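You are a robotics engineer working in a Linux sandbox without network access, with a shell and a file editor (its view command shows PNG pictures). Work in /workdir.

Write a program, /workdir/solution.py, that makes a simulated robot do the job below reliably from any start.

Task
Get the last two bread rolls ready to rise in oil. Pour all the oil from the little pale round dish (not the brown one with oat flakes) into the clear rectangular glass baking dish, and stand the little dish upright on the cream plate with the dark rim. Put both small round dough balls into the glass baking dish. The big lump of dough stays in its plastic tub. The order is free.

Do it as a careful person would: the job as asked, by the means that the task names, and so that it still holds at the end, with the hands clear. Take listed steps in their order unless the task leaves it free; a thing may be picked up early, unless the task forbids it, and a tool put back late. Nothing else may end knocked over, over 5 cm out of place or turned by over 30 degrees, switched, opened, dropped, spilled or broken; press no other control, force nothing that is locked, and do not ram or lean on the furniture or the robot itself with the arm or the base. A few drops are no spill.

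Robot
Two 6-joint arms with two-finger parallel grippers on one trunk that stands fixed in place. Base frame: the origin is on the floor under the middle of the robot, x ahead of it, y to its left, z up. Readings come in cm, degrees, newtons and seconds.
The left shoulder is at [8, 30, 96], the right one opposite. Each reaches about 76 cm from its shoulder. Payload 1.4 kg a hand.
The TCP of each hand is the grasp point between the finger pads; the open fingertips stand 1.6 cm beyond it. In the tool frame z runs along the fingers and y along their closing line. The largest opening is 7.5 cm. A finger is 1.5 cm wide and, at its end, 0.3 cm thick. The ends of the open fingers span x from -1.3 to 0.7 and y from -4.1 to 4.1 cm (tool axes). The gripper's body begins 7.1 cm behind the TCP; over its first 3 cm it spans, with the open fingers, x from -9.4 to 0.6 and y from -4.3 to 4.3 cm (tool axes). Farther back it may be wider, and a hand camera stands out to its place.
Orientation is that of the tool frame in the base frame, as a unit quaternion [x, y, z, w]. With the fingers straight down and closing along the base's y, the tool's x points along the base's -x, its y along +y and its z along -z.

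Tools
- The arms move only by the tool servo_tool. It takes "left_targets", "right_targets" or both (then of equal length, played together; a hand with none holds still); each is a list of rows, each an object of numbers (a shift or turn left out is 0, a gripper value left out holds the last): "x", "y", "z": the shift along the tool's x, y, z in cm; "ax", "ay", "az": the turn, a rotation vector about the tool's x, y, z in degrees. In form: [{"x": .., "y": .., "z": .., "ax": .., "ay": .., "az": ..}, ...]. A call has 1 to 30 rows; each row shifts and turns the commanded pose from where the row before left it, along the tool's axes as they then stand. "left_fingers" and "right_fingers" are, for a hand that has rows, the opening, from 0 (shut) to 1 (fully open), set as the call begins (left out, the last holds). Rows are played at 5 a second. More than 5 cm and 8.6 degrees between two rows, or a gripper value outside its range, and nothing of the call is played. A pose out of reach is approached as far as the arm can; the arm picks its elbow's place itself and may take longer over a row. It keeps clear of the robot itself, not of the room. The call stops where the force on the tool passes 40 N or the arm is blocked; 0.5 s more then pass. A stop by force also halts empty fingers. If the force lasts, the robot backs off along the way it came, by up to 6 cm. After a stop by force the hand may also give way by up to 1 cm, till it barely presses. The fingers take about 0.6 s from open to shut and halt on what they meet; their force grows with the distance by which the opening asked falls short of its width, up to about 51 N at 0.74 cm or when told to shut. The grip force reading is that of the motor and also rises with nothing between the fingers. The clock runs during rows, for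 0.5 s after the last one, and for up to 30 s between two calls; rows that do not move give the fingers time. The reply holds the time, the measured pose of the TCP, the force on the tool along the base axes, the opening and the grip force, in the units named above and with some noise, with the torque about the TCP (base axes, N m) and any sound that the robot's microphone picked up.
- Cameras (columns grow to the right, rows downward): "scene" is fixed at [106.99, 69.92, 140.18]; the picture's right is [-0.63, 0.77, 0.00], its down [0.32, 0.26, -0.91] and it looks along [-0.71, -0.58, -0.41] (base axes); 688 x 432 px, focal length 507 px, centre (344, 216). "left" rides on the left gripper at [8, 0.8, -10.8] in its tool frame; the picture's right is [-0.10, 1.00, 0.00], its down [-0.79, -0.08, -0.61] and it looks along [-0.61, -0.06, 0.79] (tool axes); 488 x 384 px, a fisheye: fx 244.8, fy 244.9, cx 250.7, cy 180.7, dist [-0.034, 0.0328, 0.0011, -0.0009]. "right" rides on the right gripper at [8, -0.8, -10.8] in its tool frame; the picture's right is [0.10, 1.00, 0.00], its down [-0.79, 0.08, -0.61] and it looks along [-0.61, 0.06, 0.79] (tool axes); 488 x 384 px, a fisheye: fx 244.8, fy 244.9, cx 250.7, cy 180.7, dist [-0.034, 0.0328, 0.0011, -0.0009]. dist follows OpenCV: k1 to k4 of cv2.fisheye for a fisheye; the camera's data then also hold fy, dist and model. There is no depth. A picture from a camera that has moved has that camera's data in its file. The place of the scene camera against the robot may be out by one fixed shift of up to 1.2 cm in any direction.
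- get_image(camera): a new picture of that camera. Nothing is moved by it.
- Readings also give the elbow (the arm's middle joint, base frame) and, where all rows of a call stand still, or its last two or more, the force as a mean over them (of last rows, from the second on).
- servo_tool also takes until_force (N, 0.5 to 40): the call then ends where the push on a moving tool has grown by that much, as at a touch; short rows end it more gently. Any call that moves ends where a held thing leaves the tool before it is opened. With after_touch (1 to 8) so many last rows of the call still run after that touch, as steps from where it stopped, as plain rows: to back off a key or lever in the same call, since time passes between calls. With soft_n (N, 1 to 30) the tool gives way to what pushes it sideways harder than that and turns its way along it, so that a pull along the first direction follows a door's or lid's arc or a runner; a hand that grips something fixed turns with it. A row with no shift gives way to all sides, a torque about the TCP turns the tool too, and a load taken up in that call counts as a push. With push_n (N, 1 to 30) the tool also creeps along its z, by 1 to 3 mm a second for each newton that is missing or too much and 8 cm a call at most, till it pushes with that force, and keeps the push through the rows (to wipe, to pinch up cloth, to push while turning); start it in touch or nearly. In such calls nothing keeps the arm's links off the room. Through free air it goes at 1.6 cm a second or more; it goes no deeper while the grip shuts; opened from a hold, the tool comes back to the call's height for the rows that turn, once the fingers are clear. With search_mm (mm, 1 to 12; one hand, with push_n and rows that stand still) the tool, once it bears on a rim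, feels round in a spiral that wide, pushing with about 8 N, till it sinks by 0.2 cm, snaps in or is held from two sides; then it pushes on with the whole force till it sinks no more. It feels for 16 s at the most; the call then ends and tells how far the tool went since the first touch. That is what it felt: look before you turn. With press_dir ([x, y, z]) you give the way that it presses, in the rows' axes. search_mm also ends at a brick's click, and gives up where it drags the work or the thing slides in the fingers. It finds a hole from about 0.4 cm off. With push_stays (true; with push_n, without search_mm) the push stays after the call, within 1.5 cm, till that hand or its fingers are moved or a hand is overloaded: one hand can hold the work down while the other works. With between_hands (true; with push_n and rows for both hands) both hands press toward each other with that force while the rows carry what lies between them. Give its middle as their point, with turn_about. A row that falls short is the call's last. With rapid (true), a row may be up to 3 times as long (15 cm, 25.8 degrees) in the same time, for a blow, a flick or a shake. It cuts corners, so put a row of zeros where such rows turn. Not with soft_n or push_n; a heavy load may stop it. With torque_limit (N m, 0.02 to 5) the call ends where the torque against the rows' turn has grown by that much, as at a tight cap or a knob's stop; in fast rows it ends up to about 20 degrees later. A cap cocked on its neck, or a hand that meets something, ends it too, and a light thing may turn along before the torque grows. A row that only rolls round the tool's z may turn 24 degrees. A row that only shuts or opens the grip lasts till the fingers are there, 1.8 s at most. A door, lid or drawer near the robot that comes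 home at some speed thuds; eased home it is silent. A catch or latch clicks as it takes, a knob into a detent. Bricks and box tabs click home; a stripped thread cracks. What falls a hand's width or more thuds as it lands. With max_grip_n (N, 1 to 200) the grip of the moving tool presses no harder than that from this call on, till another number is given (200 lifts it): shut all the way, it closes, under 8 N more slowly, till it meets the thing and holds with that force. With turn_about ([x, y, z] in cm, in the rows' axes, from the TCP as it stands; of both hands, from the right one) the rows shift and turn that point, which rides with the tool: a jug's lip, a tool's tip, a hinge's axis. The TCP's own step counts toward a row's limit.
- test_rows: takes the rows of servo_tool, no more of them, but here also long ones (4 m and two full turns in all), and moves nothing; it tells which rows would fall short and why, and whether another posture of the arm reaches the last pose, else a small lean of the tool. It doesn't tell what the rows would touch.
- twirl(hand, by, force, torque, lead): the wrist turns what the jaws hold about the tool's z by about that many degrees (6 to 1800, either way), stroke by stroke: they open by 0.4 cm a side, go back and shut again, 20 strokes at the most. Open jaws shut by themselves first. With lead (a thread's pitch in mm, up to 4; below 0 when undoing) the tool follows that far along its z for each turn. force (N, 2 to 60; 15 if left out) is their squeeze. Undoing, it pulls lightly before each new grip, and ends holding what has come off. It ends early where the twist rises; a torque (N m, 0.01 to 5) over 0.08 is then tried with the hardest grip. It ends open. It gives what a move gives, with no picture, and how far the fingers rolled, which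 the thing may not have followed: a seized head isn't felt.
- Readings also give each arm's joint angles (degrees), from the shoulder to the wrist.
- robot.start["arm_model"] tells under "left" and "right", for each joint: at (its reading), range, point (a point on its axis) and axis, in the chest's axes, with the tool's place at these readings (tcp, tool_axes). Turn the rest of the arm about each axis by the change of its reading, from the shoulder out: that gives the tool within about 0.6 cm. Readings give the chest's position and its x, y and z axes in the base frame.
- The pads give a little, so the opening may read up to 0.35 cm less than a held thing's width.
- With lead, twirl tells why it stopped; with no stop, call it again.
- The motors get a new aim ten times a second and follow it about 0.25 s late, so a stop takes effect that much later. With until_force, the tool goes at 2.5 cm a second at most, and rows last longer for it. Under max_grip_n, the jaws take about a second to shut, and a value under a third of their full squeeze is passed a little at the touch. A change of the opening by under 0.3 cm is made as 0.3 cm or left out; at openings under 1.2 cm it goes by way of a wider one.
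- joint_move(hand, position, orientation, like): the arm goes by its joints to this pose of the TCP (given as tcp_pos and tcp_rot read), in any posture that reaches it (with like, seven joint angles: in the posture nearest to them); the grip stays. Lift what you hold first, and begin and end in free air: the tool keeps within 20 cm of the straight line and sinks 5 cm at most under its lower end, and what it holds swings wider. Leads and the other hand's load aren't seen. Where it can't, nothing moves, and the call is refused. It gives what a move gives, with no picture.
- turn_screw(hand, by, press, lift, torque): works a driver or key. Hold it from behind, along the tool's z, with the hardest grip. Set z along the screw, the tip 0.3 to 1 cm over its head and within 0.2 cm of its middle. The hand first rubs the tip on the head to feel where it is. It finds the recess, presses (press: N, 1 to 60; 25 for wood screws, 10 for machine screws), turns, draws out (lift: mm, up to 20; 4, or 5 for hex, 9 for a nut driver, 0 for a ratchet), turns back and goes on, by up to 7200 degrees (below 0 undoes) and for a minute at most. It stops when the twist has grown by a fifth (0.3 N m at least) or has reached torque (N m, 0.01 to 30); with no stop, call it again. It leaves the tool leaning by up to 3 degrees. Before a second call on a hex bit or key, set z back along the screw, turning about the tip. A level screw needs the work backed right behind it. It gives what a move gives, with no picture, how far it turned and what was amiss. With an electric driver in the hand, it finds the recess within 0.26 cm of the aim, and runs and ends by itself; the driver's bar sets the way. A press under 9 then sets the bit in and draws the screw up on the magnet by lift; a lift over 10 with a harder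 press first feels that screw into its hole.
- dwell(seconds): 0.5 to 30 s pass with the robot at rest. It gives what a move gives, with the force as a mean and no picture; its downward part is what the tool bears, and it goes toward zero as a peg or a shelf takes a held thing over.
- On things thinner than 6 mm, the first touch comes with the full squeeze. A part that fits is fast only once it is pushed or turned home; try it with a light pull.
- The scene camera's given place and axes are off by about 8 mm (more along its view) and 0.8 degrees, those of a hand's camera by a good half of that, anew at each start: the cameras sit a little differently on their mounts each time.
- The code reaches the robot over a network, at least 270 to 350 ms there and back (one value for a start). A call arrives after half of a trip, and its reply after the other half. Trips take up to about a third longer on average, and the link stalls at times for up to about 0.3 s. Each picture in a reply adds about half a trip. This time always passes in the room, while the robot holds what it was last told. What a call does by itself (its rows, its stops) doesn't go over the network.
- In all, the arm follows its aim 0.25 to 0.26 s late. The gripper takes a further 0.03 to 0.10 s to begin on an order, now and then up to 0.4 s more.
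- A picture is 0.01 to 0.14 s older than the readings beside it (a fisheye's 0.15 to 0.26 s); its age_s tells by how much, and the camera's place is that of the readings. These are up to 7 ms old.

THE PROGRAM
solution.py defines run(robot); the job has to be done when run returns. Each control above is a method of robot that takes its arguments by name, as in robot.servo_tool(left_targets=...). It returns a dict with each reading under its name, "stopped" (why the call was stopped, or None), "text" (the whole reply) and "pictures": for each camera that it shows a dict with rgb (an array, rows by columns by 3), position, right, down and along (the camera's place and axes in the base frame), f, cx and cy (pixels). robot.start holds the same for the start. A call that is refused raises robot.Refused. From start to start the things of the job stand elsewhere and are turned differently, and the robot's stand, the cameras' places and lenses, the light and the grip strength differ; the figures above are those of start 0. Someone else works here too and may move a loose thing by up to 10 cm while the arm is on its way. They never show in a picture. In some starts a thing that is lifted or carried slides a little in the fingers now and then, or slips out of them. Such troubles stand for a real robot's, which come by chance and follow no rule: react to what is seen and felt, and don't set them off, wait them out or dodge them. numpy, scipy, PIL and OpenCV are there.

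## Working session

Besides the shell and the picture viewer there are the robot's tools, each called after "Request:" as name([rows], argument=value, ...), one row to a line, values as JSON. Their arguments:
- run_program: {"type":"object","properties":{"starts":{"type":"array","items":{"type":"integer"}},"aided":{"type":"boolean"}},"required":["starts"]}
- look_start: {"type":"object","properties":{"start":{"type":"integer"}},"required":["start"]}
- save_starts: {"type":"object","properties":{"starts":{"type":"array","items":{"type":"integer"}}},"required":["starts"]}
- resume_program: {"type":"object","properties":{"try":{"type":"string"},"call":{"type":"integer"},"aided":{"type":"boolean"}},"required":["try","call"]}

Start 0 reads:
time_s: 0.0
left_tcp_pos: [30.28, 29.8, 103.12]
left_tcp_rot: [0.004, 1.0, -0.003, -0.009]
left_wrist_force: [0.1, 0.0, 0.7]
left_moment: [0.01, 0.02, 0.0]
left_gripper_width: 7.49
left_grasp_force: 0.0
left_joint angles: [0.3, 5.1, 0.0, 87.8, 88.1, 89.7, -0.2]
left_elbow: [10.32, 30.0, 122.3]
right_tcp_pos: [23.7, -46.27, 103.45]
right_tcp_rot: [0.003, 1.0, -0.004, 0.001]
right_wrist_force: [0.1, 0.4, -0.2]
right_moment: [0.05, 0.03, -0.02]
right_gripper_width: 7.49
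right_grasp_force: 0.1
right_joint angles: [-36.2, 1.3, 0.0, 90.8, 87.5, 90.3, -35.9]
right_elbow: [8.09, -31.5, 122.41]
chest position: [-0.02, -0.01, 95.99]
chest axes: [[1.0, 0.0, 0.0], [0.0, 1.0, 0.0], [0.0, 0.0, 1.0]]
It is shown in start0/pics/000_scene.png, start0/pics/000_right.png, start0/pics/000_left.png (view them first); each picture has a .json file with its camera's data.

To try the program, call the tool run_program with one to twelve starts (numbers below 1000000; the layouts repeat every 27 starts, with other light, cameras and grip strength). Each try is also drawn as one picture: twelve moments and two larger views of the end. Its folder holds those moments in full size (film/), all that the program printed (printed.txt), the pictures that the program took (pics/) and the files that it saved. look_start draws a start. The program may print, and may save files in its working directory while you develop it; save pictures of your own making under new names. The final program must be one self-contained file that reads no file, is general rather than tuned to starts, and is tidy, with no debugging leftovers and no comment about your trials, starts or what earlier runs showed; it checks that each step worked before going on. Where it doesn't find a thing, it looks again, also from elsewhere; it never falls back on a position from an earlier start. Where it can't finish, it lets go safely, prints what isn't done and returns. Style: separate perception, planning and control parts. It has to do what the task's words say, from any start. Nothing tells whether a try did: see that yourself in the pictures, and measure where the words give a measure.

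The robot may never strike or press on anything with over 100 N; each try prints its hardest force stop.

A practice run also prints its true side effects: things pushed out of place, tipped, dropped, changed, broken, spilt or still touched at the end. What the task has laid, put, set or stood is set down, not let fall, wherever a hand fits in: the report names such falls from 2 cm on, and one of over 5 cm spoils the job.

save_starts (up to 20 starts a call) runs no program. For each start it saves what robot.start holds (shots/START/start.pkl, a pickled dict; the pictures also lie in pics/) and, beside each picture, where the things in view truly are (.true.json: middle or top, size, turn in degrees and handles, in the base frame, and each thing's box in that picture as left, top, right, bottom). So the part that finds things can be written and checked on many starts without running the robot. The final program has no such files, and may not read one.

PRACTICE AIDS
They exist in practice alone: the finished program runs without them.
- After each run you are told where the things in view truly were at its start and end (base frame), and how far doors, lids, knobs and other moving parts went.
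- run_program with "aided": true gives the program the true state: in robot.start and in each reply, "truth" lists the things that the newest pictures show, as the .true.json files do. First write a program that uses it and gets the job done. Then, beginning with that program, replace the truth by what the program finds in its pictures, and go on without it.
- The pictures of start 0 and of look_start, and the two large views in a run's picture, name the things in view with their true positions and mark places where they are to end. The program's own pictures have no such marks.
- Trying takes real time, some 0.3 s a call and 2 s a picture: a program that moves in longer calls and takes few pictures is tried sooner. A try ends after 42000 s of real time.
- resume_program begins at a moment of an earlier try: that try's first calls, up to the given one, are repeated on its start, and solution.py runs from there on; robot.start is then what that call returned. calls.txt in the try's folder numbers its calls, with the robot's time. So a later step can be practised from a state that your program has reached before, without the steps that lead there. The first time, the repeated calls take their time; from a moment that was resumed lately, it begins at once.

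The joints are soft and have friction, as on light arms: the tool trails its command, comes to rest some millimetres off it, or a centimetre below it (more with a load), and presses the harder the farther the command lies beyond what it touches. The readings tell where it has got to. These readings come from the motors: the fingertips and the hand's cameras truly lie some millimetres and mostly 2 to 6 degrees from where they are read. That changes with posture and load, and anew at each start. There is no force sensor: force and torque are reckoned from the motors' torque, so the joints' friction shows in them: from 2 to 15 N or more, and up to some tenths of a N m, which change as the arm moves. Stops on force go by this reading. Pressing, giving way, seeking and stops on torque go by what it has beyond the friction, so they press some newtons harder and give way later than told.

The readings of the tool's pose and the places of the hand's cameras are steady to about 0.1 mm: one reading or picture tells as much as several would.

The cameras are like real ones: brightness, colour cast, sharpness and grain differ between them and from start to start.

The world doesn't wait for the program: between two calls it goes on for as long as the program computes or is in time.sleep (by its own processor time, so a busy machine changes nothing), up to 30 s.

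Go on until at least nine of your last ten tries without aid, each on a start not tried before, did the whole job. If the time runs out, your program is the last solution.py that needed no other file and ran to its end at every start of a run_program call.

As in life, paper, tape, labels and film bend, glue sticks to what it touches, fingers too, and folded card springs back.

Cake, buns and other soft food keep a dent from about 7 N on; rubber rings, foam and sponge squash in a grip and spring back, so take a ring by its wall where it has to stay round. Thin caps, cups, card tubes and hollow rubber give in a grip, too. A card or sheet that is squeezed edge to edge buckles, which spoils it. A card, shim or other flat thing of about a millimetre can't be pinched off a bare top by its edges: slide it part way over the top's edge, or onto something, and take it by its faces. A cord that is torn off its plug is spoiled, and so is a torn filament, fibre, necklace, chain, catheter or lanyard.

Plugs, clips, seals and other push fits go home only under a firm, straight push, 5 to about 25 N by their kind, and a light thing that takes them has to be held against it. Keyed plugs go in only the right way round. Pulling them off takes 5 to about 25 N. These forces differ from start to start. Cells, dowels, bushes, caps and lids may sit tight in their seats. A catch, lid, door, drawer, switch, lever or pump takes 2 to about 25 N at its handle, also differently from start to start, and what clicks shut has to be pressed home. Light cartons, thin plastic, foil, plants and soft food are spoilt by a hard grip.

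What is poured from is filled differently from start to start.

```bash
cd /workdir; ls -laR . | head -50; cat start0/pics/*.json; nproc; free -g; python3 -c "import sys, numpy, scipy, cv2, PIL; print(sys.version, numpy.__version__, scipy.__version__, cv2.__version__, PIL.__version__)"; pip list 2>/dev/null
```

```text
.:
total 16
drwxr-xr-x  4 agent agent 4096 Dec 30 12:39 .
drwxr-xr-x 22 root  root  4096 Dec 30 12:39 ..
drwxr-xr-x  2 agent agent 4096 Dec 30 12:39 pics
drwxr-xr-x  3 agent agent 4096 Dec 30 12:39 start0

./pics:
total 8
drwxr-xr-x 2 agent agent 4096 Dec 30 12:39 .
drwxr-xr-x 4 agent agent 4096 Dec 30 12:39 ..

./start0:
total 12
drwxr-xr-x 3 agent agent 4096 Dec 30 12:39 .
drwxr-xr-x 4 agent agent 4096 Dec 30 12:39 ..
drwxr-xr-x 2 agent agent 4096 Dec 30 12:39 pics

./start0/pics:
total 1012
drwxr-xr-x 2 agent agent   4096 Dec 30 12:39 .
drwxr-xr-x 3 agent agent   4096 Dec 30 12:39 ..
-rw-r--r-- 1 agent agent    273 Jan  1  1970 000_left.json
-rw-r--r-- 1 agent agent 311888 Jan  1  1970 000_left.png
-rw-r--r-- 1 agent agent    274 Jan  1  1970 000_right.json
-rw-r--r-- 1 agent agent 266763 Jan  1  1970 000_right.png
-rw-r--r-- 1 agent agent    195 Jan  1  1970 000_scene.json
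-rw-r--r-- 1 agent agent 428930 Jan  1  1970 000_scene.png
{"position": [22.52, 30.63, 114.02], "right": [0.107, 0.9943, -0.0059], "down": [0.7962, -0.0821, 0.5994], "along": [0.5954, -0.0688, -0.8004], "f": 244.8, "cx": 250.7, "cy": 180.7, "fy": 244.9, "dist": [-0.034, 0.0328, 0.0011, -0.0009], "model": "fisheye", "age_s": 0.176}{"position": [15.54, -46.91, 114.29], "right": [-0.0915, 0.9958, -0.0073], "down": [0.7861, 0.0768, 0.6134], "along": [0.6113, 0.0504, -0.7898], "f": 244.8, "cx": 250.7, "cy": 180.7, "fy": 244.9, "dist": [-0.034, 0.0328, 0.0011, -0.0009], "model": "fisheye", "age_s": 0.237}{"position": [106.99, 69.92, 140.18], "right": [-0.6334, 0.7738, 0.0], "down": [0.3157, 0.2584, -0.913], "along": [-0.7065, -0.5783, -0.408], "f": 506.8, "cx": 344.0, "cy": 216.0, "age_s": 0.035}2
               total        used        free      shared  buff/cache   available
Mem:               3           0           3           0           0           3
Swap:              0           0           0
3.13.15 (main, Aug  5 2026, 12:25:43) [GCC 15.3.0] 2.3.5 1.16.1 4.12.0 12.3.0
```

View /workdir/start0/pics/000_scene.png

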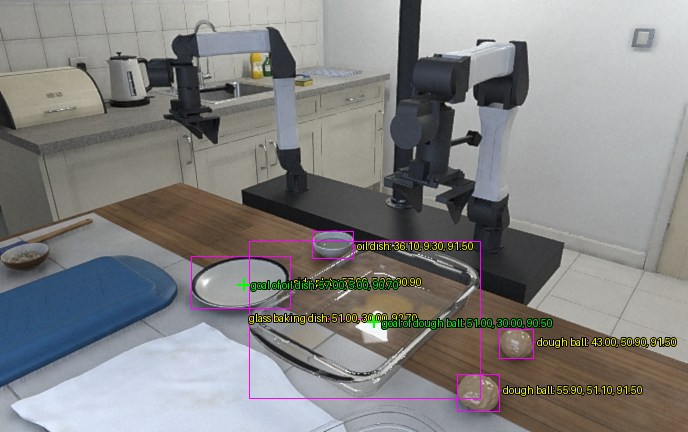

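View /workdir/start0/pics/000_left.png

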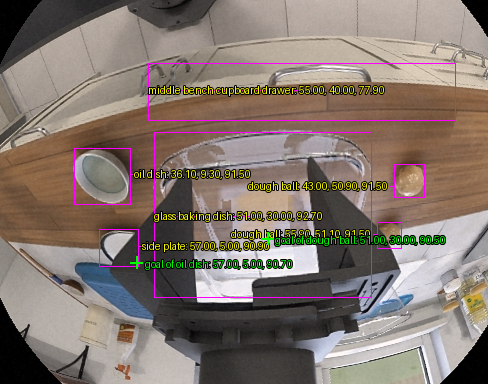

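View /workdir/start0/pics/000_right.png

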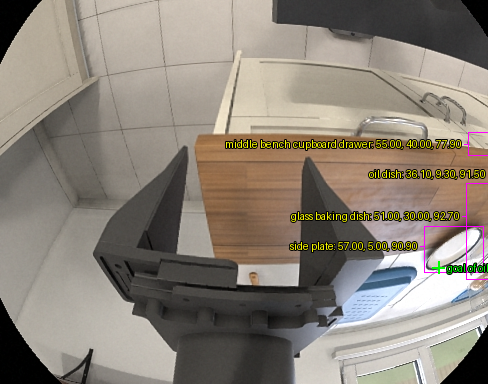

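Request:
save_starts(starts=[0,1,2,3,4,5,6,7,8,9,10,11,12,13,14,15,16,17,18,19])

```text
shots/0: start.pkl, pics/000_scene.true.json, pics/000_right.true.json, pics/000_left.true.json
shots/1: start.pkl, pics/000_scene.true.json, pics/000_right.true.json, pics/000_left.true.json
shots/2: start.pkl, pics/000_scene.true.json, pics/000_right.true.json, pics/000_left.true.json
shots/3: start.pkl, pics/000_scene.true.json, pics/000_right.true.json, pics/000_left.true.json
shots/4: start.pkl, pics/000_scene.true.json, pics/000_right.true.json, pics/000_left.true.json
shots/5: start.pkl, pics/000_scene.true.json, pics/000_right.true.json, pics/000_left.true.json
shots/6: start.pkl, pics/000_scene.true.json, pics/000_right.true.json, pics/000_left.true.json
shots/7: start.pkl, pics/000_scene.true.json, pics/000_right.true.json, pics/000_left.true.json
shots/8: start.pkl, pics/000_scene.true.json, pics/000_right.true.json, pics/000_left.true.json
shots/9: start.pkl, pics/000_scene.true.json, pics/000_right.true.json, pics/000_left.true.json
shots/10: start.pkl, pics/000_scene.true.json, pics/000_right.true.json, pics/000_left.true.json
shots/11: start.pkl, pics/000_scene.true.json, pics/000_right.true.json, pics/000_left.true.json
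shots/12: start.pkl, pics/000_scene.true.json, pics/000_right.true.json, pics/000_left.true.json
shots/13: start.pkl, pics/000_scene.true.json, pics/000_right.true.json, pics/000_left.true.json
shots/14: start.pkl, pics/000_scene.true.json, pics/000_right.true.json, pics/000_left.true.json
shots/15: start.pkl, pics/000_scene.true.json, pics/000_right.true.json, pics/000_left.true.json
shots/16: start.pkl, pics/000_scene.true.json, pics/000_right.true.json, pics/000_left.true.json
shots/17: start.pkl, pics/000_scene.true.json, pics/000_right.true.json, pics/000_left.true.json
shots/18: start.pkl, pics/000_scene.true.json, pics/000_right.true.json, pics/000_left.true.json
shots/19: start.pkl, pics/000_scene.true.json, pics/000_right.true.json, pics/000_left.true.json
```

```bash
cd /workdir; ls -R . | head -80
```

```text
.:
pics
shots
start0

./pics:

./shots:
0
1
10
11
12
13
14
15
16
17
18
19
2
3
4
5
6
7
8
9

./shots/0:
pics
start.pkl

./shots/0/pics:
000_left.json
000_left.png
000_left.true.json
000_right.json
000_right.png
000_right.true.json
000_scene.json
000_scene.png
000_scene.true.json

./shots/1:
pics
start.pkl

./shots/1/pics:
000_left.json
000_left.png
000_left.true.json
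000_right.json
000_right.png
000_right.true.json
000_scene.json
000_scene.png
000_scene.true.json

./shots/10:
pics
start.pkl

./shots/10/pics:
000_left.json
000_left.png
000_left.true.json
000_right.json
000_right.png
000_right.true.json
000_scene.json
000_scene.png
000_scene.true.json

./shots/11:
pics
start.pkl

./shots/11/pics:
000_left.json
```

```bash
cd /workdir; cat shots/0/pics/*.true.json; echo; python3 -c "
import pickle
s=pickle.load(open('shots/0/start.pkl','rb'))
for k,v in s.items():
    if k=='pictures':
        for c,p in v.items():
            print(c,{kk:(vv if kk!='rgb' else vv.shape) for kk,vv in p.items()})
    else: print(k,':',v)
"
```

```text
{"time_s": 0.0, "things": [{"name": "oil dish", "centre": [36.1, 9.3, 91.5], "size": [8.5, 8.3, 3.0], "yaw": -84.0, "tilt": 0, "foot_top_z": [90.0, 93.0], "box": [74, 148, 130, 204]}, {"name": "glass baking dish", "centre": [51.0, 30.0, 92.7], "size": [39.4, 23.8, 5.5], "yaw": 0.0, "tilt": 0, "foot_top_z": [90.0, 95.5], "box": [154, 132, 371, 297]}, {"name": "side plate", "centre": [57.0, 5.0, 90.9], "size": [17.8, 17.8, 1.9], "yaw": -90.0, "tilt": 0, "foot_top_z": [90.0, 91.9], "box": [99, 229, 138, 266]}, {"name": "dough ball", "centre": [55.9, 51.1, 91.5], "corners": [[58.4, 49.9, 91.3], [57.9, 52.6, 90.7], [54.1, 52.8, 91.7], [54.9, 48.7, 91.1]], "top_z": 93.4, "box": [377, 222, 401, 248]}, {"name": "glass dish", "top": [51.0, 30.0, 90.5], "size": [28.8, 18.2], "yaw": 0.0}, {"name": "dough ball", "centre": [43.0, 50.9, 91.5], "corners": [[45.3, 50.8, 91.1], [42.9, 53.3, 91.1], [40.6, 51.0, 91.2], [42.9, 48.5, 91.1]], "top_z": 93.3, "box": [394, 164, 424, 197]}, {"name": "middle bench cupboard drawer", "centre": [55.0, 40.0, 77.9], "handles": [[30.3, 40.0, 79.7]], "moves": "slides", "axis": [-1.0, 0.0,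 0.0], "now": 0.0, "shut_open": [0.0, 47.5], "box": [148, 63, 455, 120]}]}{"time_s": 0.0, "things": [{"name": "oil dish", "centre": [36.1, 9.3, 91.5], "size": [8.5, 8.3, 3.0], "yaw": -84.0, "tilt": 0, "foot_top_z": [90.0, 93.0], "box": [498, 173, 528, 208]}, {"name": "glass baking dish", "centre": [51.0, 30.0, 92.7], "size": [39.4, 23.8, 5.5], "yaw": 0.0, "tilt": 0, "foot_top_z": [90.0, 95.5], "box": [466, 183, 531, 279]}, {"name": "side plate", "centre": [57.0, 5.0, 90.9], "size": [17.8, 17.8, 1.9], "yaw": -90.0, "tilt": 0, "foot_top_z": [90.0, 91.9], "box": [424, 226, 483, 272]}, {"name": "dough ball", "centre": [55.9, 51.1, 91.5], "corners": [[58.4, 49.9, 91.3], [57.9, 52.6, 90.7], [54.1, 52.8, 91.7], [54.9, 48.7, 91.1]], "top_z": 93.4}, {"name": "glass dish", "top": [51.0, 30.0, 90.5], "size": [28.8, 18.2], "yaw": 0.0}, {"name": "dough ball", "centre": [43.0, 50.9, 91.5], "corners": [[45.3, 50.8, 91.1], [42.9, 53.3, 91.1], [40.6, 51.0, 91.2], [42.9, 48.5, 91.1]], "top_z": 93.3}, {"name": "middle bench cupboard drawer", "centre": [55.0, 40.0, 77.9], "handles": [[30.3, 40.0, 79.7]], "moves": "slides", "axis": [-1.0, 0.0, 0.0], "now": 0.0, "shut_open": [0.0, 47.5], "box": [468, 132, 531, 155]}]}{"time_s": 0.0, "things": [{"name": "oil dish", "centre": [36.1, 9.3, 91.5], "size": [8.5, 8.3, 3.0], "yaw": -84.0, "tilt": 0, "foot_top_z": [90.0, 93.0], "box": [312, 231, 353, 258]}, {"name": "glass baking dish", "centre": [51.0, 30.0, 92.7], "size": [39.4, 23.8, 5.5], "yaw": 0.0, "tilt": 0, "foot_top_z": [90.0, 95.5], "box": [249, 241, 480, 398]}, {"name": "side plate", "centre": [57.0, 5.0, 90.9], "size": [17.8, 17.8, 1.9], "yaw": -90.0, "tilt": 0, "foot_top_z": [90.0, 91.9], "box": [191, 256, 290, 308]}, {"name": "dough ball", "centre": [55.9, 51.1, 91.5], "corners": [[58.4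, 49.9, 91.3], [57.9, 52.6, 90.7], [54.1, 52.8, 91.7], [54.9, 48.7, 91.1]], "top_z": 93.4, "box": [457, 374, 499, 411]}, {"name": "glass dish", "top": [51.0, 30.0, 90.5], "size": [28.8, 18.2], "yaw": 0.0}, {"name": "dough ball", "centre": [43.0, 50.9, 91.5], "corners": [[45.3, 50.8, 91.1], [42.9, 53.3, 91.1], [40.6, 51.0, 91.2], [42.9, 48.5, 91.1]], "top_z": 93.3, "box": [499, 329, 533, 358]}, {"name": "middle bench cupboard drawer", "centre": [55.0, 40.0, 77.9], "handles": [[30.3, 40.0, 79.7]], "moves": "slides", "axis": [-1.0, 0.0, 0.0], "now": 0.0, "shut_open": [0.0, 47.5]}]}
stopped : None
text : time_s: 0.0
left_tcp_pos: [30.28, 29.8, 103.12]
left_tcp_rot: [0.004, 1.0, -0.003, -0.009]
left_wrist_force: [0.1, 0.0, 0.7]
left_moment: [0.01, 0.02, 0.0]
left_gripper_width: 7.49
left_grasp_force: 0.0
left_joint angles: [0.3, 5.1, 0.0, 87.8, 88.1, 89.7, -0.2]
left_elbow: [10.32, 30.0, 122.3]
right_tcp_pos: [23.7, -46.27, 103.45]
right_tcp_rot: [0.003, 1.0, -0.004, 0.001]
right_wrist_force: [0.1, 0.4, -0.2]
right_moment: [0.05, 0.03, -0.02]
right_gripper_width: 7.49
right_grasp_force: 0.1
right_joint angles: [-36.2, 1.3, 0.0, 90.8, 87.5, 90.3, -35.9]
right_elbow: [8.09, -31.5, 122.41]
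chest position: [-0.02, -0.01, 95.99]
chest axes: [[1.0, 0.0, 0.0], [0.0, 1.0, 0.0], [0.0, 0.0, 1.0]]
time_s : 0.0
left_tcp_pos : [30.28, 29.8, 103.12]
left_tcp_rot : [0.004, 1.0, -0.003, -0.009]
left_wrist_force : [0.1, 0.0, 0.7]
left_moment : [0.01, 0.02, 0.0]
left_gripper_width : 7.49
left_grasp_force : 0.0
left_joint angles : [0.3, 5.1, 0.0, 87.8, 88.1, 89.7, -0.2]
left_elbow : [10.32, 30.0, 122.3]
right_tcp_pos : [23.7, -46.27, 103.45]
right_tcp_rot : [0.003, 1.0, -0.004, 0.001]
right_wrist_force : [0.1, 0.4, -0.2]
right_moment : [0.05, 0.03, -0.02]
right_gripper_width : 7.49
right_grasp_force : 0.1
right_joint angles : [-36.2, 1.3, 0.0, 90.8, 87.5, 90.3, -35.9]
right_elbow : [8.09, -31.5, 122.41]
chest position : [-0.02, -0.01, 95.99]
chest axes : [[1.0, 0.0, 0.0], [0.0, 1.0, 0.0], [0.0, 0.0, 1.0]]
scene {'position': array([106.99,  69.92, 140.18]), 'right': array([-0.6334,  0.7738,  0.    ]), 'down': array([ 0.3157,  0.2584, -0.913 ]), 'along': array([-0.7065, -0.5783, -0.408 ]), 'f': 506.8, 'cx': 344.0, 'cy': 216.0, 'age_s': 0.035, 'rgb': (432, 688, 3)}
right {'position': array([ 15.54, -46.91, 114.29]), 'right': array([-0.0915,  0.9958, -0.0073]), 'down': array([0.7861, 0.0768, 0.6134]), 'along': array([ 0.6113,  0.0504, -0.7898]), 'f': 244.8, 'cx': 250.7, 'cy': 180.7, 'fy': 244.9, 'dist': array([-0.034 ,  0.0328,  0.0011, -0.0009]), 'model': 'fisheye', 'age_s': 0.237, 'rgb': (384, 488, 3)}
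left {'position': array([ 22.52,  30.63, 114.02]), 'right': array([ 0.107 ,  0.9943, -0.0059]), 'down': array([ 0.7962, -0.0821,  0.5994]), 'along': array([ 0.5954, -0.0688, -0.8004]), 'f': 244.8, 'cx': 250.7, 'cy': 180.7, 'fy': 244.9, 'dist': array([-0.034 ,  0.0328,  0.0011, -0.0009]), 'model': 'fisheye', 'age_s': 0.176, 'rgb': (384, 488, 3)}
arm_model : {'left': {'at': [0.3, 5.07, 0.0, 87.79, 88.15, 89.71, -0.23], 'range': [[-148.0, 173.0], [-88.0, 118.0], [0.0, 0.0], [2.0, 175.0], [-88.0, 88.0], [2.0, 178.0], [-118.0, 118.0]], 'point': [[6.0, 30.0, -4.09], [8.0, 29.99, 0.0], [8.0, 29.99, 0.0], [10.33, 29.98, 26.3], [35.1, 29.85, 31.07], [38.92, 29.83, 23.6], [34.91, 29.83, 20.14]], 'axis': [[0.0, 0.0, -1.0], [0.0052, 1.0, 0.0], [0.0, 0.0, 0.0], [0.0052, 1.0, 0.0], [0.0052, 1.0, 0.0], [0.9998, -0.0052, -0.0174], [0.0175, 0.0049, 0.9998]], 'slides': [False, False, False, False, False, False, False], 'tcp': [30.28, 29.81, 7.12], 'tool_axes': [[-0.9998, 0.0092, 0.0174], [0.0091, 0.9999, -0.0051], [-0.0175, -0.0049, -0.9998]]}, 'right': {'at': [-36.24, 1.34, 0.0, 90.79, 87.55, 90.33, -35.94], 'range': [[-148.0, 173.0], [-88.0, 118.0], [0.0, 0.0], [2.0, 175.0], [-88.0, 88.0], [2.0, 178.0], [-118.0, 118.0]], 'point': [[6.0, -30.0, -4.09], [7.61, -31.18, 0.0], [7.61, -31.18, 0.0], [8.11, -31.55, 26.39], [28.04, -46.15, 31.48], [31.26, -48.51, 24.1], [28.07, -46.21, 20.55]], 'axis': [[0.0, 0.0, 1.0], [0.5912, 0.8065, 0.0], [0.0, 0.0, 0.0], [0.5912, 0.8065, 0.0], [0.5912, 0.8065, 0.0], [-0.8065, 0.5912, -0.0055], [0.001, -0.0079, -1.0]], 'slides': [False, False, False, False, False, False, False], 'tcp': [23.69, -46.29, 7.44], 'tool_axes': [[-1.0, 0.0053, -0.001], [0.0053, 1.0, -0.0079], [0.001, -0.0079, -1.0]]}}
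```

Request:
save_starts(starts=[20,21,22,23,24,25,26,27,28,29,30,31,32,33,34,35,36,37,38,39])

```text
shots/20: start.pkl, pics/000_scene.true.json, pics/000_right.true.json, pics/000_left.true.json
shots/21: start.pkl, pics/000_scene.true.json, pics/000_right.true.json, pics/000_left.true.json
shots/22: start.pkl, pics/000_scene.true.json, pics/000_right.true.json, pics/000_left.true.json
shots/23: start.pkl, pics/000_scene.true.json, pics/000_right.true.json, pics/000_left.true.json
shots/24: start.pkl, pics/000_scene.true.json, pics/000_right.true.json, pics/000_left.true.json
shots/25: start.pkl, pics/000_scene.true.json, pics/000_right.true.json, pics/000_left.true.json
shots/26: start.pkl, pics/000_scene.true.json, pics/000_right.true.json, pics/000_left.true.json
shots/27: start.pkl, pics/000_scene.true.json, pics/000_right.true.json, pics/000_left.true.json
shots/28: start.pkl, pics/000_scene.true.json, pics/000_right.true.json, pics/000_left.true.json
shots/29: start.pkl, pics/000_scene.true.json, pics/000_right.true.json, pics/000_left.true.json
shots/30: start.pkl, pics/000_scene.true.json, pics/000_right.true.json, pics/000_left.true.json
shots/31: start.pkl, pics/000_scene.true.json, pics/000_right.true.json, pics/000_left.true.json
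shots/32: start.pkl, pics/000_scene.true.json, pics/000_right.true.json, pics/000_left.true.json
shots/33: start.pkl, pics/000_scene.true.json, pics/000_right.true.json, pics/000_left.true.json
shots/34: start.pkl, pics/000_scene.true.json, pics/000_right.true.json, pics/000_left.true.json
shots/35: start.pkl, pics/000_scene.true.json, pics/000_right.true.json, pics/000_left.true.json
shots/36: start.pkl, pics/000_scene.true.json, pics/000_right.true.json, pics/000_left.true.json
shots/37: start.pkl, pics/000_scene.true.json, pics/000_right.true.json, pics/000_left.true.json
shots/38: start.pkl, pics/000_scene.true.json, pics/000_right.true.json, pics/000_left.true.json
shots/39: start.pkl, pics/000_scene.true.json, pics/000_right.true.json, pics/000_left.true.json
```

```bash
cd /workdir; cat > tab.py <<'E'
import json,pickle,sys,os
for i in sorted(int(d) for d in os.listdir('shots')):
    s=pickle.load(open(f'shots/{i}/start.pkl','rb'))
    t=json.load(open(f'shots/{i}/pics/000_scene.true.json'))['things']
    out=[]
    for th in t:
        if 'drawer' in th['name'] or th['name']=='glass dish': continue
        out.append(f"{th['name'][:9]} {th.get('centre')} {th.get('size','')} {th.get('yaw','')}" + ('' if 'box' in th else ' NOBOX'))
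    print(i,s['left_tcp_pos'],s['right_tcp_pos'],s['chest position'],s['pictures']['scene']['position'],s['pictures']['scene']['f'])
    print('    ',' | '.join(out))
E
python3 tab.py
```

```text
0 [30.28, 29.8, 103.12] [23.7, -46.27, 103.45] [-0.02, -0.01, 95.99] [106.99  69.92 140.18] 506.8
     oil dish [36.1, 9.3, 91.5] [8.5, 8.3, 3.0] -84.0 | glass bak [51.0, 30.0, 92.7] [39.4, 23.8, 5.5] 0.0 | side plat [57.0, 5.0, 90.9] [17.8, 17.8, 1.9] -90.0 | dough bal [55.9, 51.1, 91.5]   | dough bal [43.0, 50.9, 91.5]  
1 [23.69, 46.3, 103.45] [30.71, -29.88, 88.45] [-0.0, 0.0, 96.0] [ 68.54  95.69 124.51] 474.2
     oil dish [45.9, -10.7, 91.5] [8.5, 8.3, 3.0] -3.0 | glass bak [56.0, 25.0, 92.7] [39.4, 23.8, 5.5] 0.0 | side plat [62.0, 0.0, 90.9] [17.8, 17.8, 1.9] -90.0 | dough bal [60.9, 46.1, 91.5]   | dough bal [48.0, 45.9, 91.5]  
2 [23.66, 46.35, 103.48] [30.62, -30.01, 88.4] [0.0, 0.01, 96.0] [ 75.77  91.19 135.83] 466.6
     oil dish [46.6, 0.8, 91.5] [8.5, 8.3, 3.0] -172.0 | glass bak [53.5, 29.2, 92.7] [39.4, 23.8, 5.5] 175.0 | side plat [62.0, 0.0, 90.9] [17.8, 17.8, 1.9] -90.0 | dough bal [60.9, 46.1, 91.5]   | dough bal [48.0, 45.9, 91.5]  
3 [23.85, 46.38, 103.45] [30.61, -30.23, 103.32] [-0.01, 0.0, 96.01] [109.9  -28.94 144.53] 469.1
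     oil dish [36.1, -14.0, 91.5] [8.5, 8.3, 3.0] 47.0 | glass bak [46.2, 20.5, 92.7] [39.4, 23.8, 5.5] 177.0 | side plat [57.0, -5.0, 90.9] [17.8, 17.8, 1.9] -90.0 | dough bal [55.9, 41.1, 91.5]   | dough bal [43.0, 40.9, 91.5]  
4 [29.18, 37.76, 88.51] [30.56, -30.05, 88.47] [0.0, 0.01, 96.0] [128.56   1.33 127.31] 522.7
     oil dish [39.4, -14.9, 91.5] [8.5, 8.3, 3.0] -123.0 | glass bak [52.6, 15.8, 92.7] [39.4, 23.8, 5.5] 2.0 | side plat [62.0, -10.0, 90.9] [17.8, 17.8, 1.9] -90.0 | dough bal [60.9, 36.1, 91.5]   | dough bal [48.0, 35.9, 91.5]  
5 [23.66, 46.3, 103.46] [30.63, -30.0, 88.41] [0.0, 0.01, 95.98] [ 77.97  92.63 125.4 ] 467.7
     oil dish [46.4, -0.9, 91.5] [8.5, 8.3, 3.0] 14.0 | glass bak [51.8, 26.5, 92.7] [39.4, 23.8, 5.5] -166.0 | side plat [62.0, 0.0, 90.9] [17.8, 17.8, 1.9] -90.0 | dough bal [60.9, 46.1, 91.5]   | dough bal [48.0, 45.9, 91.5]  
6 [23.66, 46.28, 103.45] [30.59, -30.21, 88.41] [-0.01, -0.0, 96.02] [ 91.7   84.26 128.09] 496.1
     oil dish [42.8, -11.2, 91.5] [8.5, 8.3, 3.0] 175.0 | glass bak [52.9, 20.3, 92.7] [39.4, 23.8, 5.5] -6.0 | side plat [62.0, -5.0, 90.9] [17.8, 17.8, 1.9] -90.0 | dough bal [60.9, 41.1, 91.5]   | dough bal [48.0, 40.9, 91.5]  
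7 [29.27, 37.86, 88.51] [30.61, -30.25, 88.46] [0.01, 0.01, 96.0] [123.37  27.09 137.36] 540.2
     oil dish [40.5, -10.7, 91.5] [8.5, 8.3, 3.0] 40.0 | glass bak [52.5, 14.8, 92.7] [39.4, 23.8, 5.5] 178.0 | side plat [62.0, -10.0, 90.9] [17.8, 17.8, 1.9] -90.0 | dough bal [60.9, 36.1, 91.5]   | dough bal [48.0, 35.9, 91.5]  
8 [30.58, 29.95, 103.34] [23.61, -46.25, 103.42] [-0.01, 0.02, 96.01] [115.1  -98.48 159.69] 593.5
     oil dish [40.2, -10.6, 91.5] [8.5, 8.3, 3.0] 158.0 | glass bak [51.0, 25.0, 92.7] [39.4, 23.8, 5.5] 0.0 | side plat [57.0, 0.0, 90.9] [17.8, 17.8, 1.9] -90.0 | dough bal [55.9, 46.1, 91.5]   | dough bal [43.0, 45.9, 91.5]  
9 [30.59, 30.02, 103.33] [23.67, -46.29, 103.47] [0.01, 0.03, 96.01] [ 99.91 -71.7  139.3 ] 593.5
     oil dish [41.2, -5.2, 91.5] [8.5, 8.3, 3.0] -102.0 | glass bak [50.0, 23.8, 92.7] [39.4, 23.8, 5.5] 179.0 | side plat [57.0, 0.0, 90.9] [17.8, 17.8, 1.9] -90.0 | dough bal [55.9, 46.1, 91.5]   | dough bal [43.0, 45.9, 91.5]  
10 [30.63, 30.05, 88.52] [30.66, -30.01, 88.45] [0.0, 0.03, 96.01] [127.05  29.11 143.13] 549.0
     oil dish [51.1, -11.3, 91.5] [8.5, 8.3, 3.0] 92.0 | glass bak [56.4, 12.4, 92.7] [39.4, 23.8, 5.5] 173.0 | side plat [67.0, -15.0, 90.9] [17.8, 17.8, 1.9] -90.0 | dough bal [65.9, 31.1, 91.5]   | dough bal [53.0, 30.9, 91.5]  
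11 [29.22, 37.79, 88.5] [30.69, -30.23, 88.44] [-0.0, 0.02, 95.99] [129.88  22.27 130.1 ] 537.6
     oil dish [40.1, -11.2, 91.5] [8.5, 8.3, 3.0] -37.0 | glass bak [56.0, 20.0, 92.7] [39.4, 23.8, 5.5] 0.0 | side plat [62.0, -5.0, 90.9] [17.8, 17.8, 1.9] -90.0 | dough bal [60.9, 41.1, 91.5]   | dough bal [48.0, 40.9, 91.5]  
12 [29.4, 37.76, 88.47] [30.31, -30.21, 88.43] [0.01, -0.01, 96.01] [122.64  32.31 142.08] 556.0
     oil dish [41.8, -10.4, 91.5] [8.5, 8.3, 3.0] 44.0 | glass bak [56.0, 15.0, 92.7] [39.4, 23.8, 5.5] 0.0 | side plat [62.0, -10.0, 90.9] [17.8, 17.8, 1.9] -90.0 | dough bal [60.9, 36.1, 91.5]   | dough bal [48.0, 35.9, 91.5]  
13 [29.41, 37.73, 88.6] [30.75, -30.23, 88.45] [0.0, -0.01, 95.99] [105.83 -52.62 142.86] 480.9
     oil dish [42.6, -10.7, 91.5] [8.5, 8.3, 3.0] 108.0 | glass bak [56.0, 15.0, 92.7] [39.4, 23.8, 5.5] 0.0 | side plat [62.0, -10.0, 90.9] [17.8, 17.8, 1.9] -90.0 | dough bal [60.9, 36.1, 91.5]   | dough bal [48.0, 35.9, 91.5]  
14 [23.75, 46.15, 103.43] [30.57, -29.98, 88.44] [-0.0, -0.0, 96.01] [ 92.28 123.87 150.  ] 593.5
     oil dish [43.6, 3.8, 91.5] [8.5, 8.3, 3.0] 21.0 | glass bak [56.0, 30.0, 92.7] [39.4, 23.8, 5.5] 0.0 | side plat [62.0, 5.0, 90.9] [17.8, 17.8, 1.9] -90.0 | dough bal [60.9, 51.1, 91.5]   | dough bal [48.0, 50.9, 91.5]  
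15 [29.34, 37.82, 88.53] [30.64, -30.22, 88.45] [-0.01, 0.01, 96.0] [128.61   7.53 138.71] 542.5
     oil dish [41.1, -11.1, 91.5] [8.5, 8.3, 3.0] 157.0 | glass bak [56.0, 15.0, 92.7] [39.4, 23.8, 5.5] 0.0 | side plat [62.0, -10.0, 90.9] [17.8, 17.8, 1.9] -90.0 | dough bal [60.9, 36.1, 91.5]   | dough bal [48.0, 35.9, 91.5]  
16 [23.61, 46.3, 103.45] [30.33, -30.01, 88.45] [-0.01, -0.01, 95.99] [ 75.14  88.69 143.87] 477.4
     oil dish [46.0, -1.0, 91.5] [8.5, 8.3, 3.0] 97.0 | glass bak [52.7, 29.3, 92.7] [39.4, 23.8, 5.5] -180.0 | side plat [62.0, 0.0, 90.9] [17.8, 17.8, 1.9] -90.0 | dough bal [60.9, 46.1, 91.5]   | dough bal [48.0, 45.9, 91.5]  
17 [30.71, 30.17, 88.5] [39.71, -30.31, 88.44] [0.01, -0.01, 95.99] [114.68  58.38 146.01] 503.6
     oil dish [53.9, -15.5, 91.5] [8.5, 8.3, 3.0] 51.0 | glass bak [63.8, 17.9, 92.7] [39.4, 23.8, 5.5] 172.0 | side plat [72.0, -10.0, 90.9] [17.8, 17.8, 1.9] -90.0 | dough bal [70.9, 36.1, 91.5]   | dough bal [58.0, 35.9, 91.5]  
18 [39.88, 30.3, 87.62] [39.63, -29.72, 88.45] [-0.0, -0.01, 95.99] [120.59 -46.04 129.91] 470.3
     oil dish [50.0, -6.6, 91.5] [8.5, 8.3, 3.0] 112.0 | glass bak [62.1, 13.1, 92.7] [39.4, 23.8, 5.5] -178.0 | side plat [72.0, -10.0, 90.9] [17.8, 17.8, 1.9] -90.0 | dough bal [70.9, 36.1, 91.5]   | dough bal [58.0, 35.9, 91.5]  
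19 [30.65, 30.27, 88.5] [30.65, -29.84, 88.46] [-0.0, 0.03, 96.01] [125.76   0.77 141.53] 548.5
     oil dish [42.5, -18.4, 91.5] [8.5, 8.3, 3.0] 159.0 | glass bak [51.3, 2.7, 92.7] [39.4, 23.8, 5.5] -1.0 | side plat [62.0, -20.0, 90.9] [17.8, 17.8, 1.9] -90.0 | dough bal [60.9, 26.1, 91.5]   | dough bal [48.0, 25.9, 91.5]  
20 [23.86, 46.4, 103.48] [30.68, -29.99, 88.41] [-0.02, 0.01, 96.0] [114.45  53.55 143.47] 528.0
     oil dish [39.9, -13.9, 91.5] [8.5, 8.3, 3.0] -61.0 | glass bak [53.4, 21.9, 92.7] [39.4, 23.8, 5.5] -175.0 | side plat [62.0, -5.0, 90.9] [17.8, 17.8, 1.9] -90.0 | dough bal [60.9, 41.1, 91.5]   | dough bal [48.0, 40.9, 91.5]  
21 [23.77, 46.12, 103.46] [30.7, -29.82, 88.46] [-0.0, -0.0, 96.0] [103.64  72.22 140.24] 491.1
     oil dish [42.4, -2.8, 91.5] [8.5, 8.3, 3.0] 10.0 | glass bak [56.0, 25.0, 92.7] [39.4, 23.8, 5.5] 0.0 | side plat [62.0, 0.0, 90.9] [17.8, 17.8, 1.9] -90.0 | dough bal [60.9, 46.1, 91.5]   | dough bal [48.0, 45.9, 91.5]  
22 [23.64, 46.29, 103.43] [30.61, -29.98, 88.48] [0.01, -0.01, 96.01] [126.51 -15.31 142.32] 519.5
     oil dish [44.1, -7.0, 91.5] [8.5, 8.3, 3.0] 20.0 | glass bak [50.3, 23.2, 92.7] [39.4, 23.8, 5.5] 4.0 | side plat [62.0, -5.0, 90.9] [17.8, 17.8, 1.9] -90.0 | dough bal [60.9, 41.1, 91.5]   | dough bal [48.0, 40.9, 91.5]  
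23 [23.7, 46.3, 103.46] [30.62, -30.25, 88.44] [-0.01, -0.0, 95.98] [107.55 -54.81 139.78] 541.7
     oil dish [45.2, -2.5, 91.5] [8.5, 8.3, 3.0] 5.0 | glass bak [54.9, 24.7, 92.7] [39.4, 23.8, 5.5] 2.0 | side plat [62.0, 0.0, 90.9] [17.8, 17.8, 1.9] -90.0 | dough bal [60.9, 46.1, 91.5]   | dough bal [48.0, 45.9, 91.5]  
24 [23.7, 46.35, 103.43] [30.69, -30.2, 88.46] [0.01, 0.0, 96.0] [ 83.68 -69.25 144.94] 525.2
     oil dish [46.2, -7.7, 91.5] [8.5, 8.3, 3.0] -20.0 | glass bak [56.0, 25.0, 92.7] [39.4, 23.8, 5.5] 0.0 | side plat [62.0, 0.0, 90.9] [17.8, 17.8, 1.9] -90.0 | dough bal [60.9, 46.1, 91.5]   | dough bal [48.0, 45.9, 91.5]  
25 [29.27, 37.6, 88.45] [30.77, -30.22, 88.44] [0.0, 0.0, 95.99] [118.47  56.94 128.64] 517.9
     oil dish [45.1, 0.7, 91.5] [8.5, 8.3, 3.0] 170.0 | glass bak [56.0, 20.0, 92.7] [39.4, 23.8, 5.5] 0.0 | side plat [62.0, -5.0, 90.9] [17.8, 17.8, 1.9] -90.0 | dough bal [60.9, 41.1, 91.5]   | dough bal [48.0, 40.9, 91.5]  
26 [23.8, 46.14, 103.42] [30.64, -30.02, 88.43] [0.0, 0.0, 96.0] [107.1   69.98 133.07] 482.8
     oil dish [41.8, -6.4, 91.5] [8.5, 8.3, 3.0] -75.0 | glass bak [53.4, 24.3, 92.7] [39.4, 23.8, 5.5] 2.0 | side plat [62.0, 0.0, 90.9] [17.8, 17.8, 1.9] -90.0 | dough bal [60.9, 46.1, 91.5]   | dough bal [48.0, 45.9, 91.5]  
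27 [30.28, 30.24, 103.2] [23.69, -46.28, 103.43] [-0.01, -0.0, 96.0] [ 99.35  78.17 135.11] 477.0
     oil dish [36.1, 9.3, 91.5] [8.5, 8.3, 3.0] -84.0 | glass bak [51.0, 30.0, 92.7] [39.4, 23.8, 5.5] 0.0 | side plat [57.0, 5.0, 90.9] [17.8, 17.8, 1.9] -90.0 | dough bal [55.9, 51.1, 91.5]   | dough bal [43.0, 50.9, 91.5]  
28 [23.74, 46.2, 103.46] [30.7, -30.01, 88.47] [-0.02, -0.01, 95.99] [116.   -44.09 143.48] 541.3
     oil dish [45.9, -10.7, 91.5] [8.5, 8.3, 3.0] -3.0 | glass bak [56.0, 25.0, 92.7] [39.4, 23.8, 5.5] 0.0 | side plat [62.0, 0.0, 90.9] [17.8, 17.8, 1.9] -90.0 | dough bal [60.9, 46.1, 91.5]   | dough bal [48.0, 45.9, 91.5]  
29 [23.65, 46.32, 103.47] [30.66, -29.97, 88.47] [-0.01, -0.0, 96.0] [102.55  77.5  134.1 ] 491.3
     oil dish [46.6, 0.8, 91.5] [8.5, 8.3, 3.0] -172.0 | glass bak [53.5, 29.2, 92.7] [39.4, 23.8, 5.5] 175.0 | side plat [62.0, 0.0, 90.9] [17.8, 17.8, 1.9] -90.0 | dough bal [60.9, 46.1, 91.5]   | dough bal [48.0, 45.9, 91.5]  
30 [23.97, 46.24, 103.4] [30.59, -30.23, 103.29] [0.02, 0.0, 96.01] [122.48  24.02 124.76] 549.6
     oil dish [36.1, -14.0, 91.5] [8.5, 8.3, 3.0] 47.0 | glass bak [46.2, 20.5, 92.7] [39.4, 23.8, 5.5] 177.0 | side plat [57.0, -5.0, 90.9] [17.8, 17.8, 1.9] -90.0 | dough bal [55.9, 41.1, 91.5]   | dough bal [43.0, 40.9, 91.5]  
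31 [29.07, 37.87, 88.45] [30.61, -30.22, 88.44] [0.0, 0.01, 95.99] [124.53  16.37 139.95] 546.5
     oil dish [39.4, -14.9, 91.5] [8.5, 8.3, 3.0] -123.0 | glass bak [52.6, 15.8, 92.7] [39.4, 23.8, 5.5] 2.0 | side plat [62.0, -10.0, 90.9] [17.8, 17.8, 1.9] -90.0 | dough bal [60.9, 36.1, 91.5]   | dough bal [48.0, 35.9, 91.5]  
32 [23.66, 46.32, 103.47] [30.66, -29.87, 88.46] [-0.01, -0.02, 95.98] [125.5   39.37 147.36] 593.0
     oil dish [46.4, -0.9, 91.5] [8.5, 8.3, 3.0] 14.0 | glass bak [51.8, 26.5, 92.7] [39.4, 23.8, 5.5] -166.0 | side plat [62.0, 0.0, 90.9] [17.8, 17.8, 1.9] -90.0 | dough bal [60.9, 46.1, 91.5]   | dough bal [48.0, 45.9, 91.5]  
33 [23.69, 46.24, 103.44] [30.59, -30.22, 88.43] [-0.03, 0.0, 96.01] [122.51  45.92 141.15] 559.5
     oil dish [42.8, -11.2, 91.5] [8.5, 8.3, 3.0] 175.0 | glass bak [52.9, 20.3, 92.7] [39.4, 23.8, 5.5] -6.0 | side plat [62.0, -5.0, 90.9] [17.8, 17.8, 1.9] -90.0 | dough bal [60.9, 41.1, 91.5]   | dough bal [48.0, 40.9, 91.5]  
34 [29.3, 37.8, 88.55] [30.63, -29.78, 88.46] [-0.0, 0.01, 96.01] [128.8    9.03 127.47] 540.6
     oil dish [40.5, -10.7, 91.5] [8.5, 8.3, 3.0] 40.0 | glass bak [52.5, 14.8, 92.7] [39.4, 23.8, 5.5] 178.0 | side plat [62.0, -10.0, 90.9] [17.8, 17.8, 1.9] -90.0 | dough bal [60.9, 36.1, 91.5]   | dough bal [48.0, 35.9, 91.5]  
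35 [30.58, 30.2, 103.32] [23.6, -46.28, 103.41] [0.0, 0.0, 95.99] [ 98.11  76.22 127.53] 473.1
     oil dish [40.2, -10.6, 91.5] [8.5, 8.3, 3.0] 158.0 | glass bak [51.0, 25.0, 92.7] [39.4, 23.8, 5.5] 0.0 | side plat [57.0, 0.0, 90.9] [17.8, 17.8, 1.9] -90.0 | dough bal [55.9, 46.1, 91.5]   | dough bal [43.0, 45.9, 91.5]  
36 [30.62, 29.82, 103.31] [23.67, -46.31, 103.48] [0.0, -0.01, 96.0] [122.14  43.54 143.55] 583.6
     oil dish [41.2, -5.2, 91.5] [8.5, 8.3, 3.0] -102.0 | glass bak [50.0, 23.8, 92.7] [39.4, 23.8, 5.5] 179.0 | side plat [57.0, 0.0, 90.9] [17.8, 17.8, 1.9] -90.0 | dough bal [55.9, 46.1, 91.5]   | dough bal [43.0, 45.9, 91.5]  
37 [30.61, 29.84, 88.45] [30.68, -30.01, 88.42] [0.0, 0.02, 96.0] [ 47.71  82.32 139.12] 502.9
     oil dish [51.1, -11.3, 91.5] [8.5, 8.3, 3.0] 92.0 | glass bak [56.4, 12.4, 92.7] [39.4, 23.8, 5.5] 173.0 | side plat [67.0, -15.0, 90.9] [17.8, 17.8, 1.9] -90.0 | dough bal [65.9, 31.1, 91.5]   | dough bal [53.0, 30.9, 91.5]  
38 [29.25, 37.79, 88.53] [30.71, -30.21, 88.44] [-0.0, -0.01, 96.0] [129.76  -1.27 136.23] 537.0
     oil dish [40.1, -11.2, 91.5] [8.5, 8.3, 3.0] -36.0 | glass bak [56.0, 20.0, 92.7] [39.4, 23.8, 5.5] 0.0 | side plat [62.0, -5.0, 90.9] [17.8, 17.8, 1.9] -90.0 | dough bal [60.9, 41.1, 91.5]   | dough bal [48.0, 40.9, 91.5]  
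39 [29.32, 37.81, 88.56] [30.35, -29.95, 88.48] [0.01, -0.02, 96.01] [130.28  -0.28 134.05] 538.1
     oil dish [41.8, -10.4, 91.5] [8.5, 8.3, 3.0] 43.0 | glass bak [56.0, 15.0, 92.7] [39.4, 23.8, 5.5] 0.0 | side plat [62.0, -10.0, 90.9] [17.8, 17.8, 1.9] -90.0 | dough bal [60.9, 36.1, 91.5]   | dough bal [48.0, 35.9, 91.5]  
```

```bash
cd /workdir; cat > mont.py <<'E'
import pickle,sys,numpy as np,cv2
def mont(ims,cols,labels=None):
    h,w=ims[0].shape[:2]
    rows=(len(ims)+cols-1)//cols
    o=np.zeros((rows*h,cols*w,3),np.uint8)
    for k,im in enumerate(ims):
        im=im.copy()
        if labels: cv2.putText(im,str(labels[k]),(5,20),0,0.7,(255,255,0),2)
        o[k//cols*h:k//cols*h+h,k%cols*w:k%cols*w+w]=im
    return o
if __name__=='__main__':
    cam=sys.argv[1]; ids=[int(a) for a in sys.argv[3:]]
    ims=[pickle.load(open(f'shots/{i}/start.pkl','rb'))['pictures'][cam]['rgb'] for i in ids]
    cv2.imwrite(sys.argv[2],mont(ims,3 if cam=='scene' else 4,ids)[:,:,::-1])
E
mkdir -p v; python3 mont.py scene v/a.png 0 1 2 3 4 5 6 7 8; python3 mont.py scene v/b.png 9 10 13 14 17 18 19 24 37
```

```text
(no output)
```

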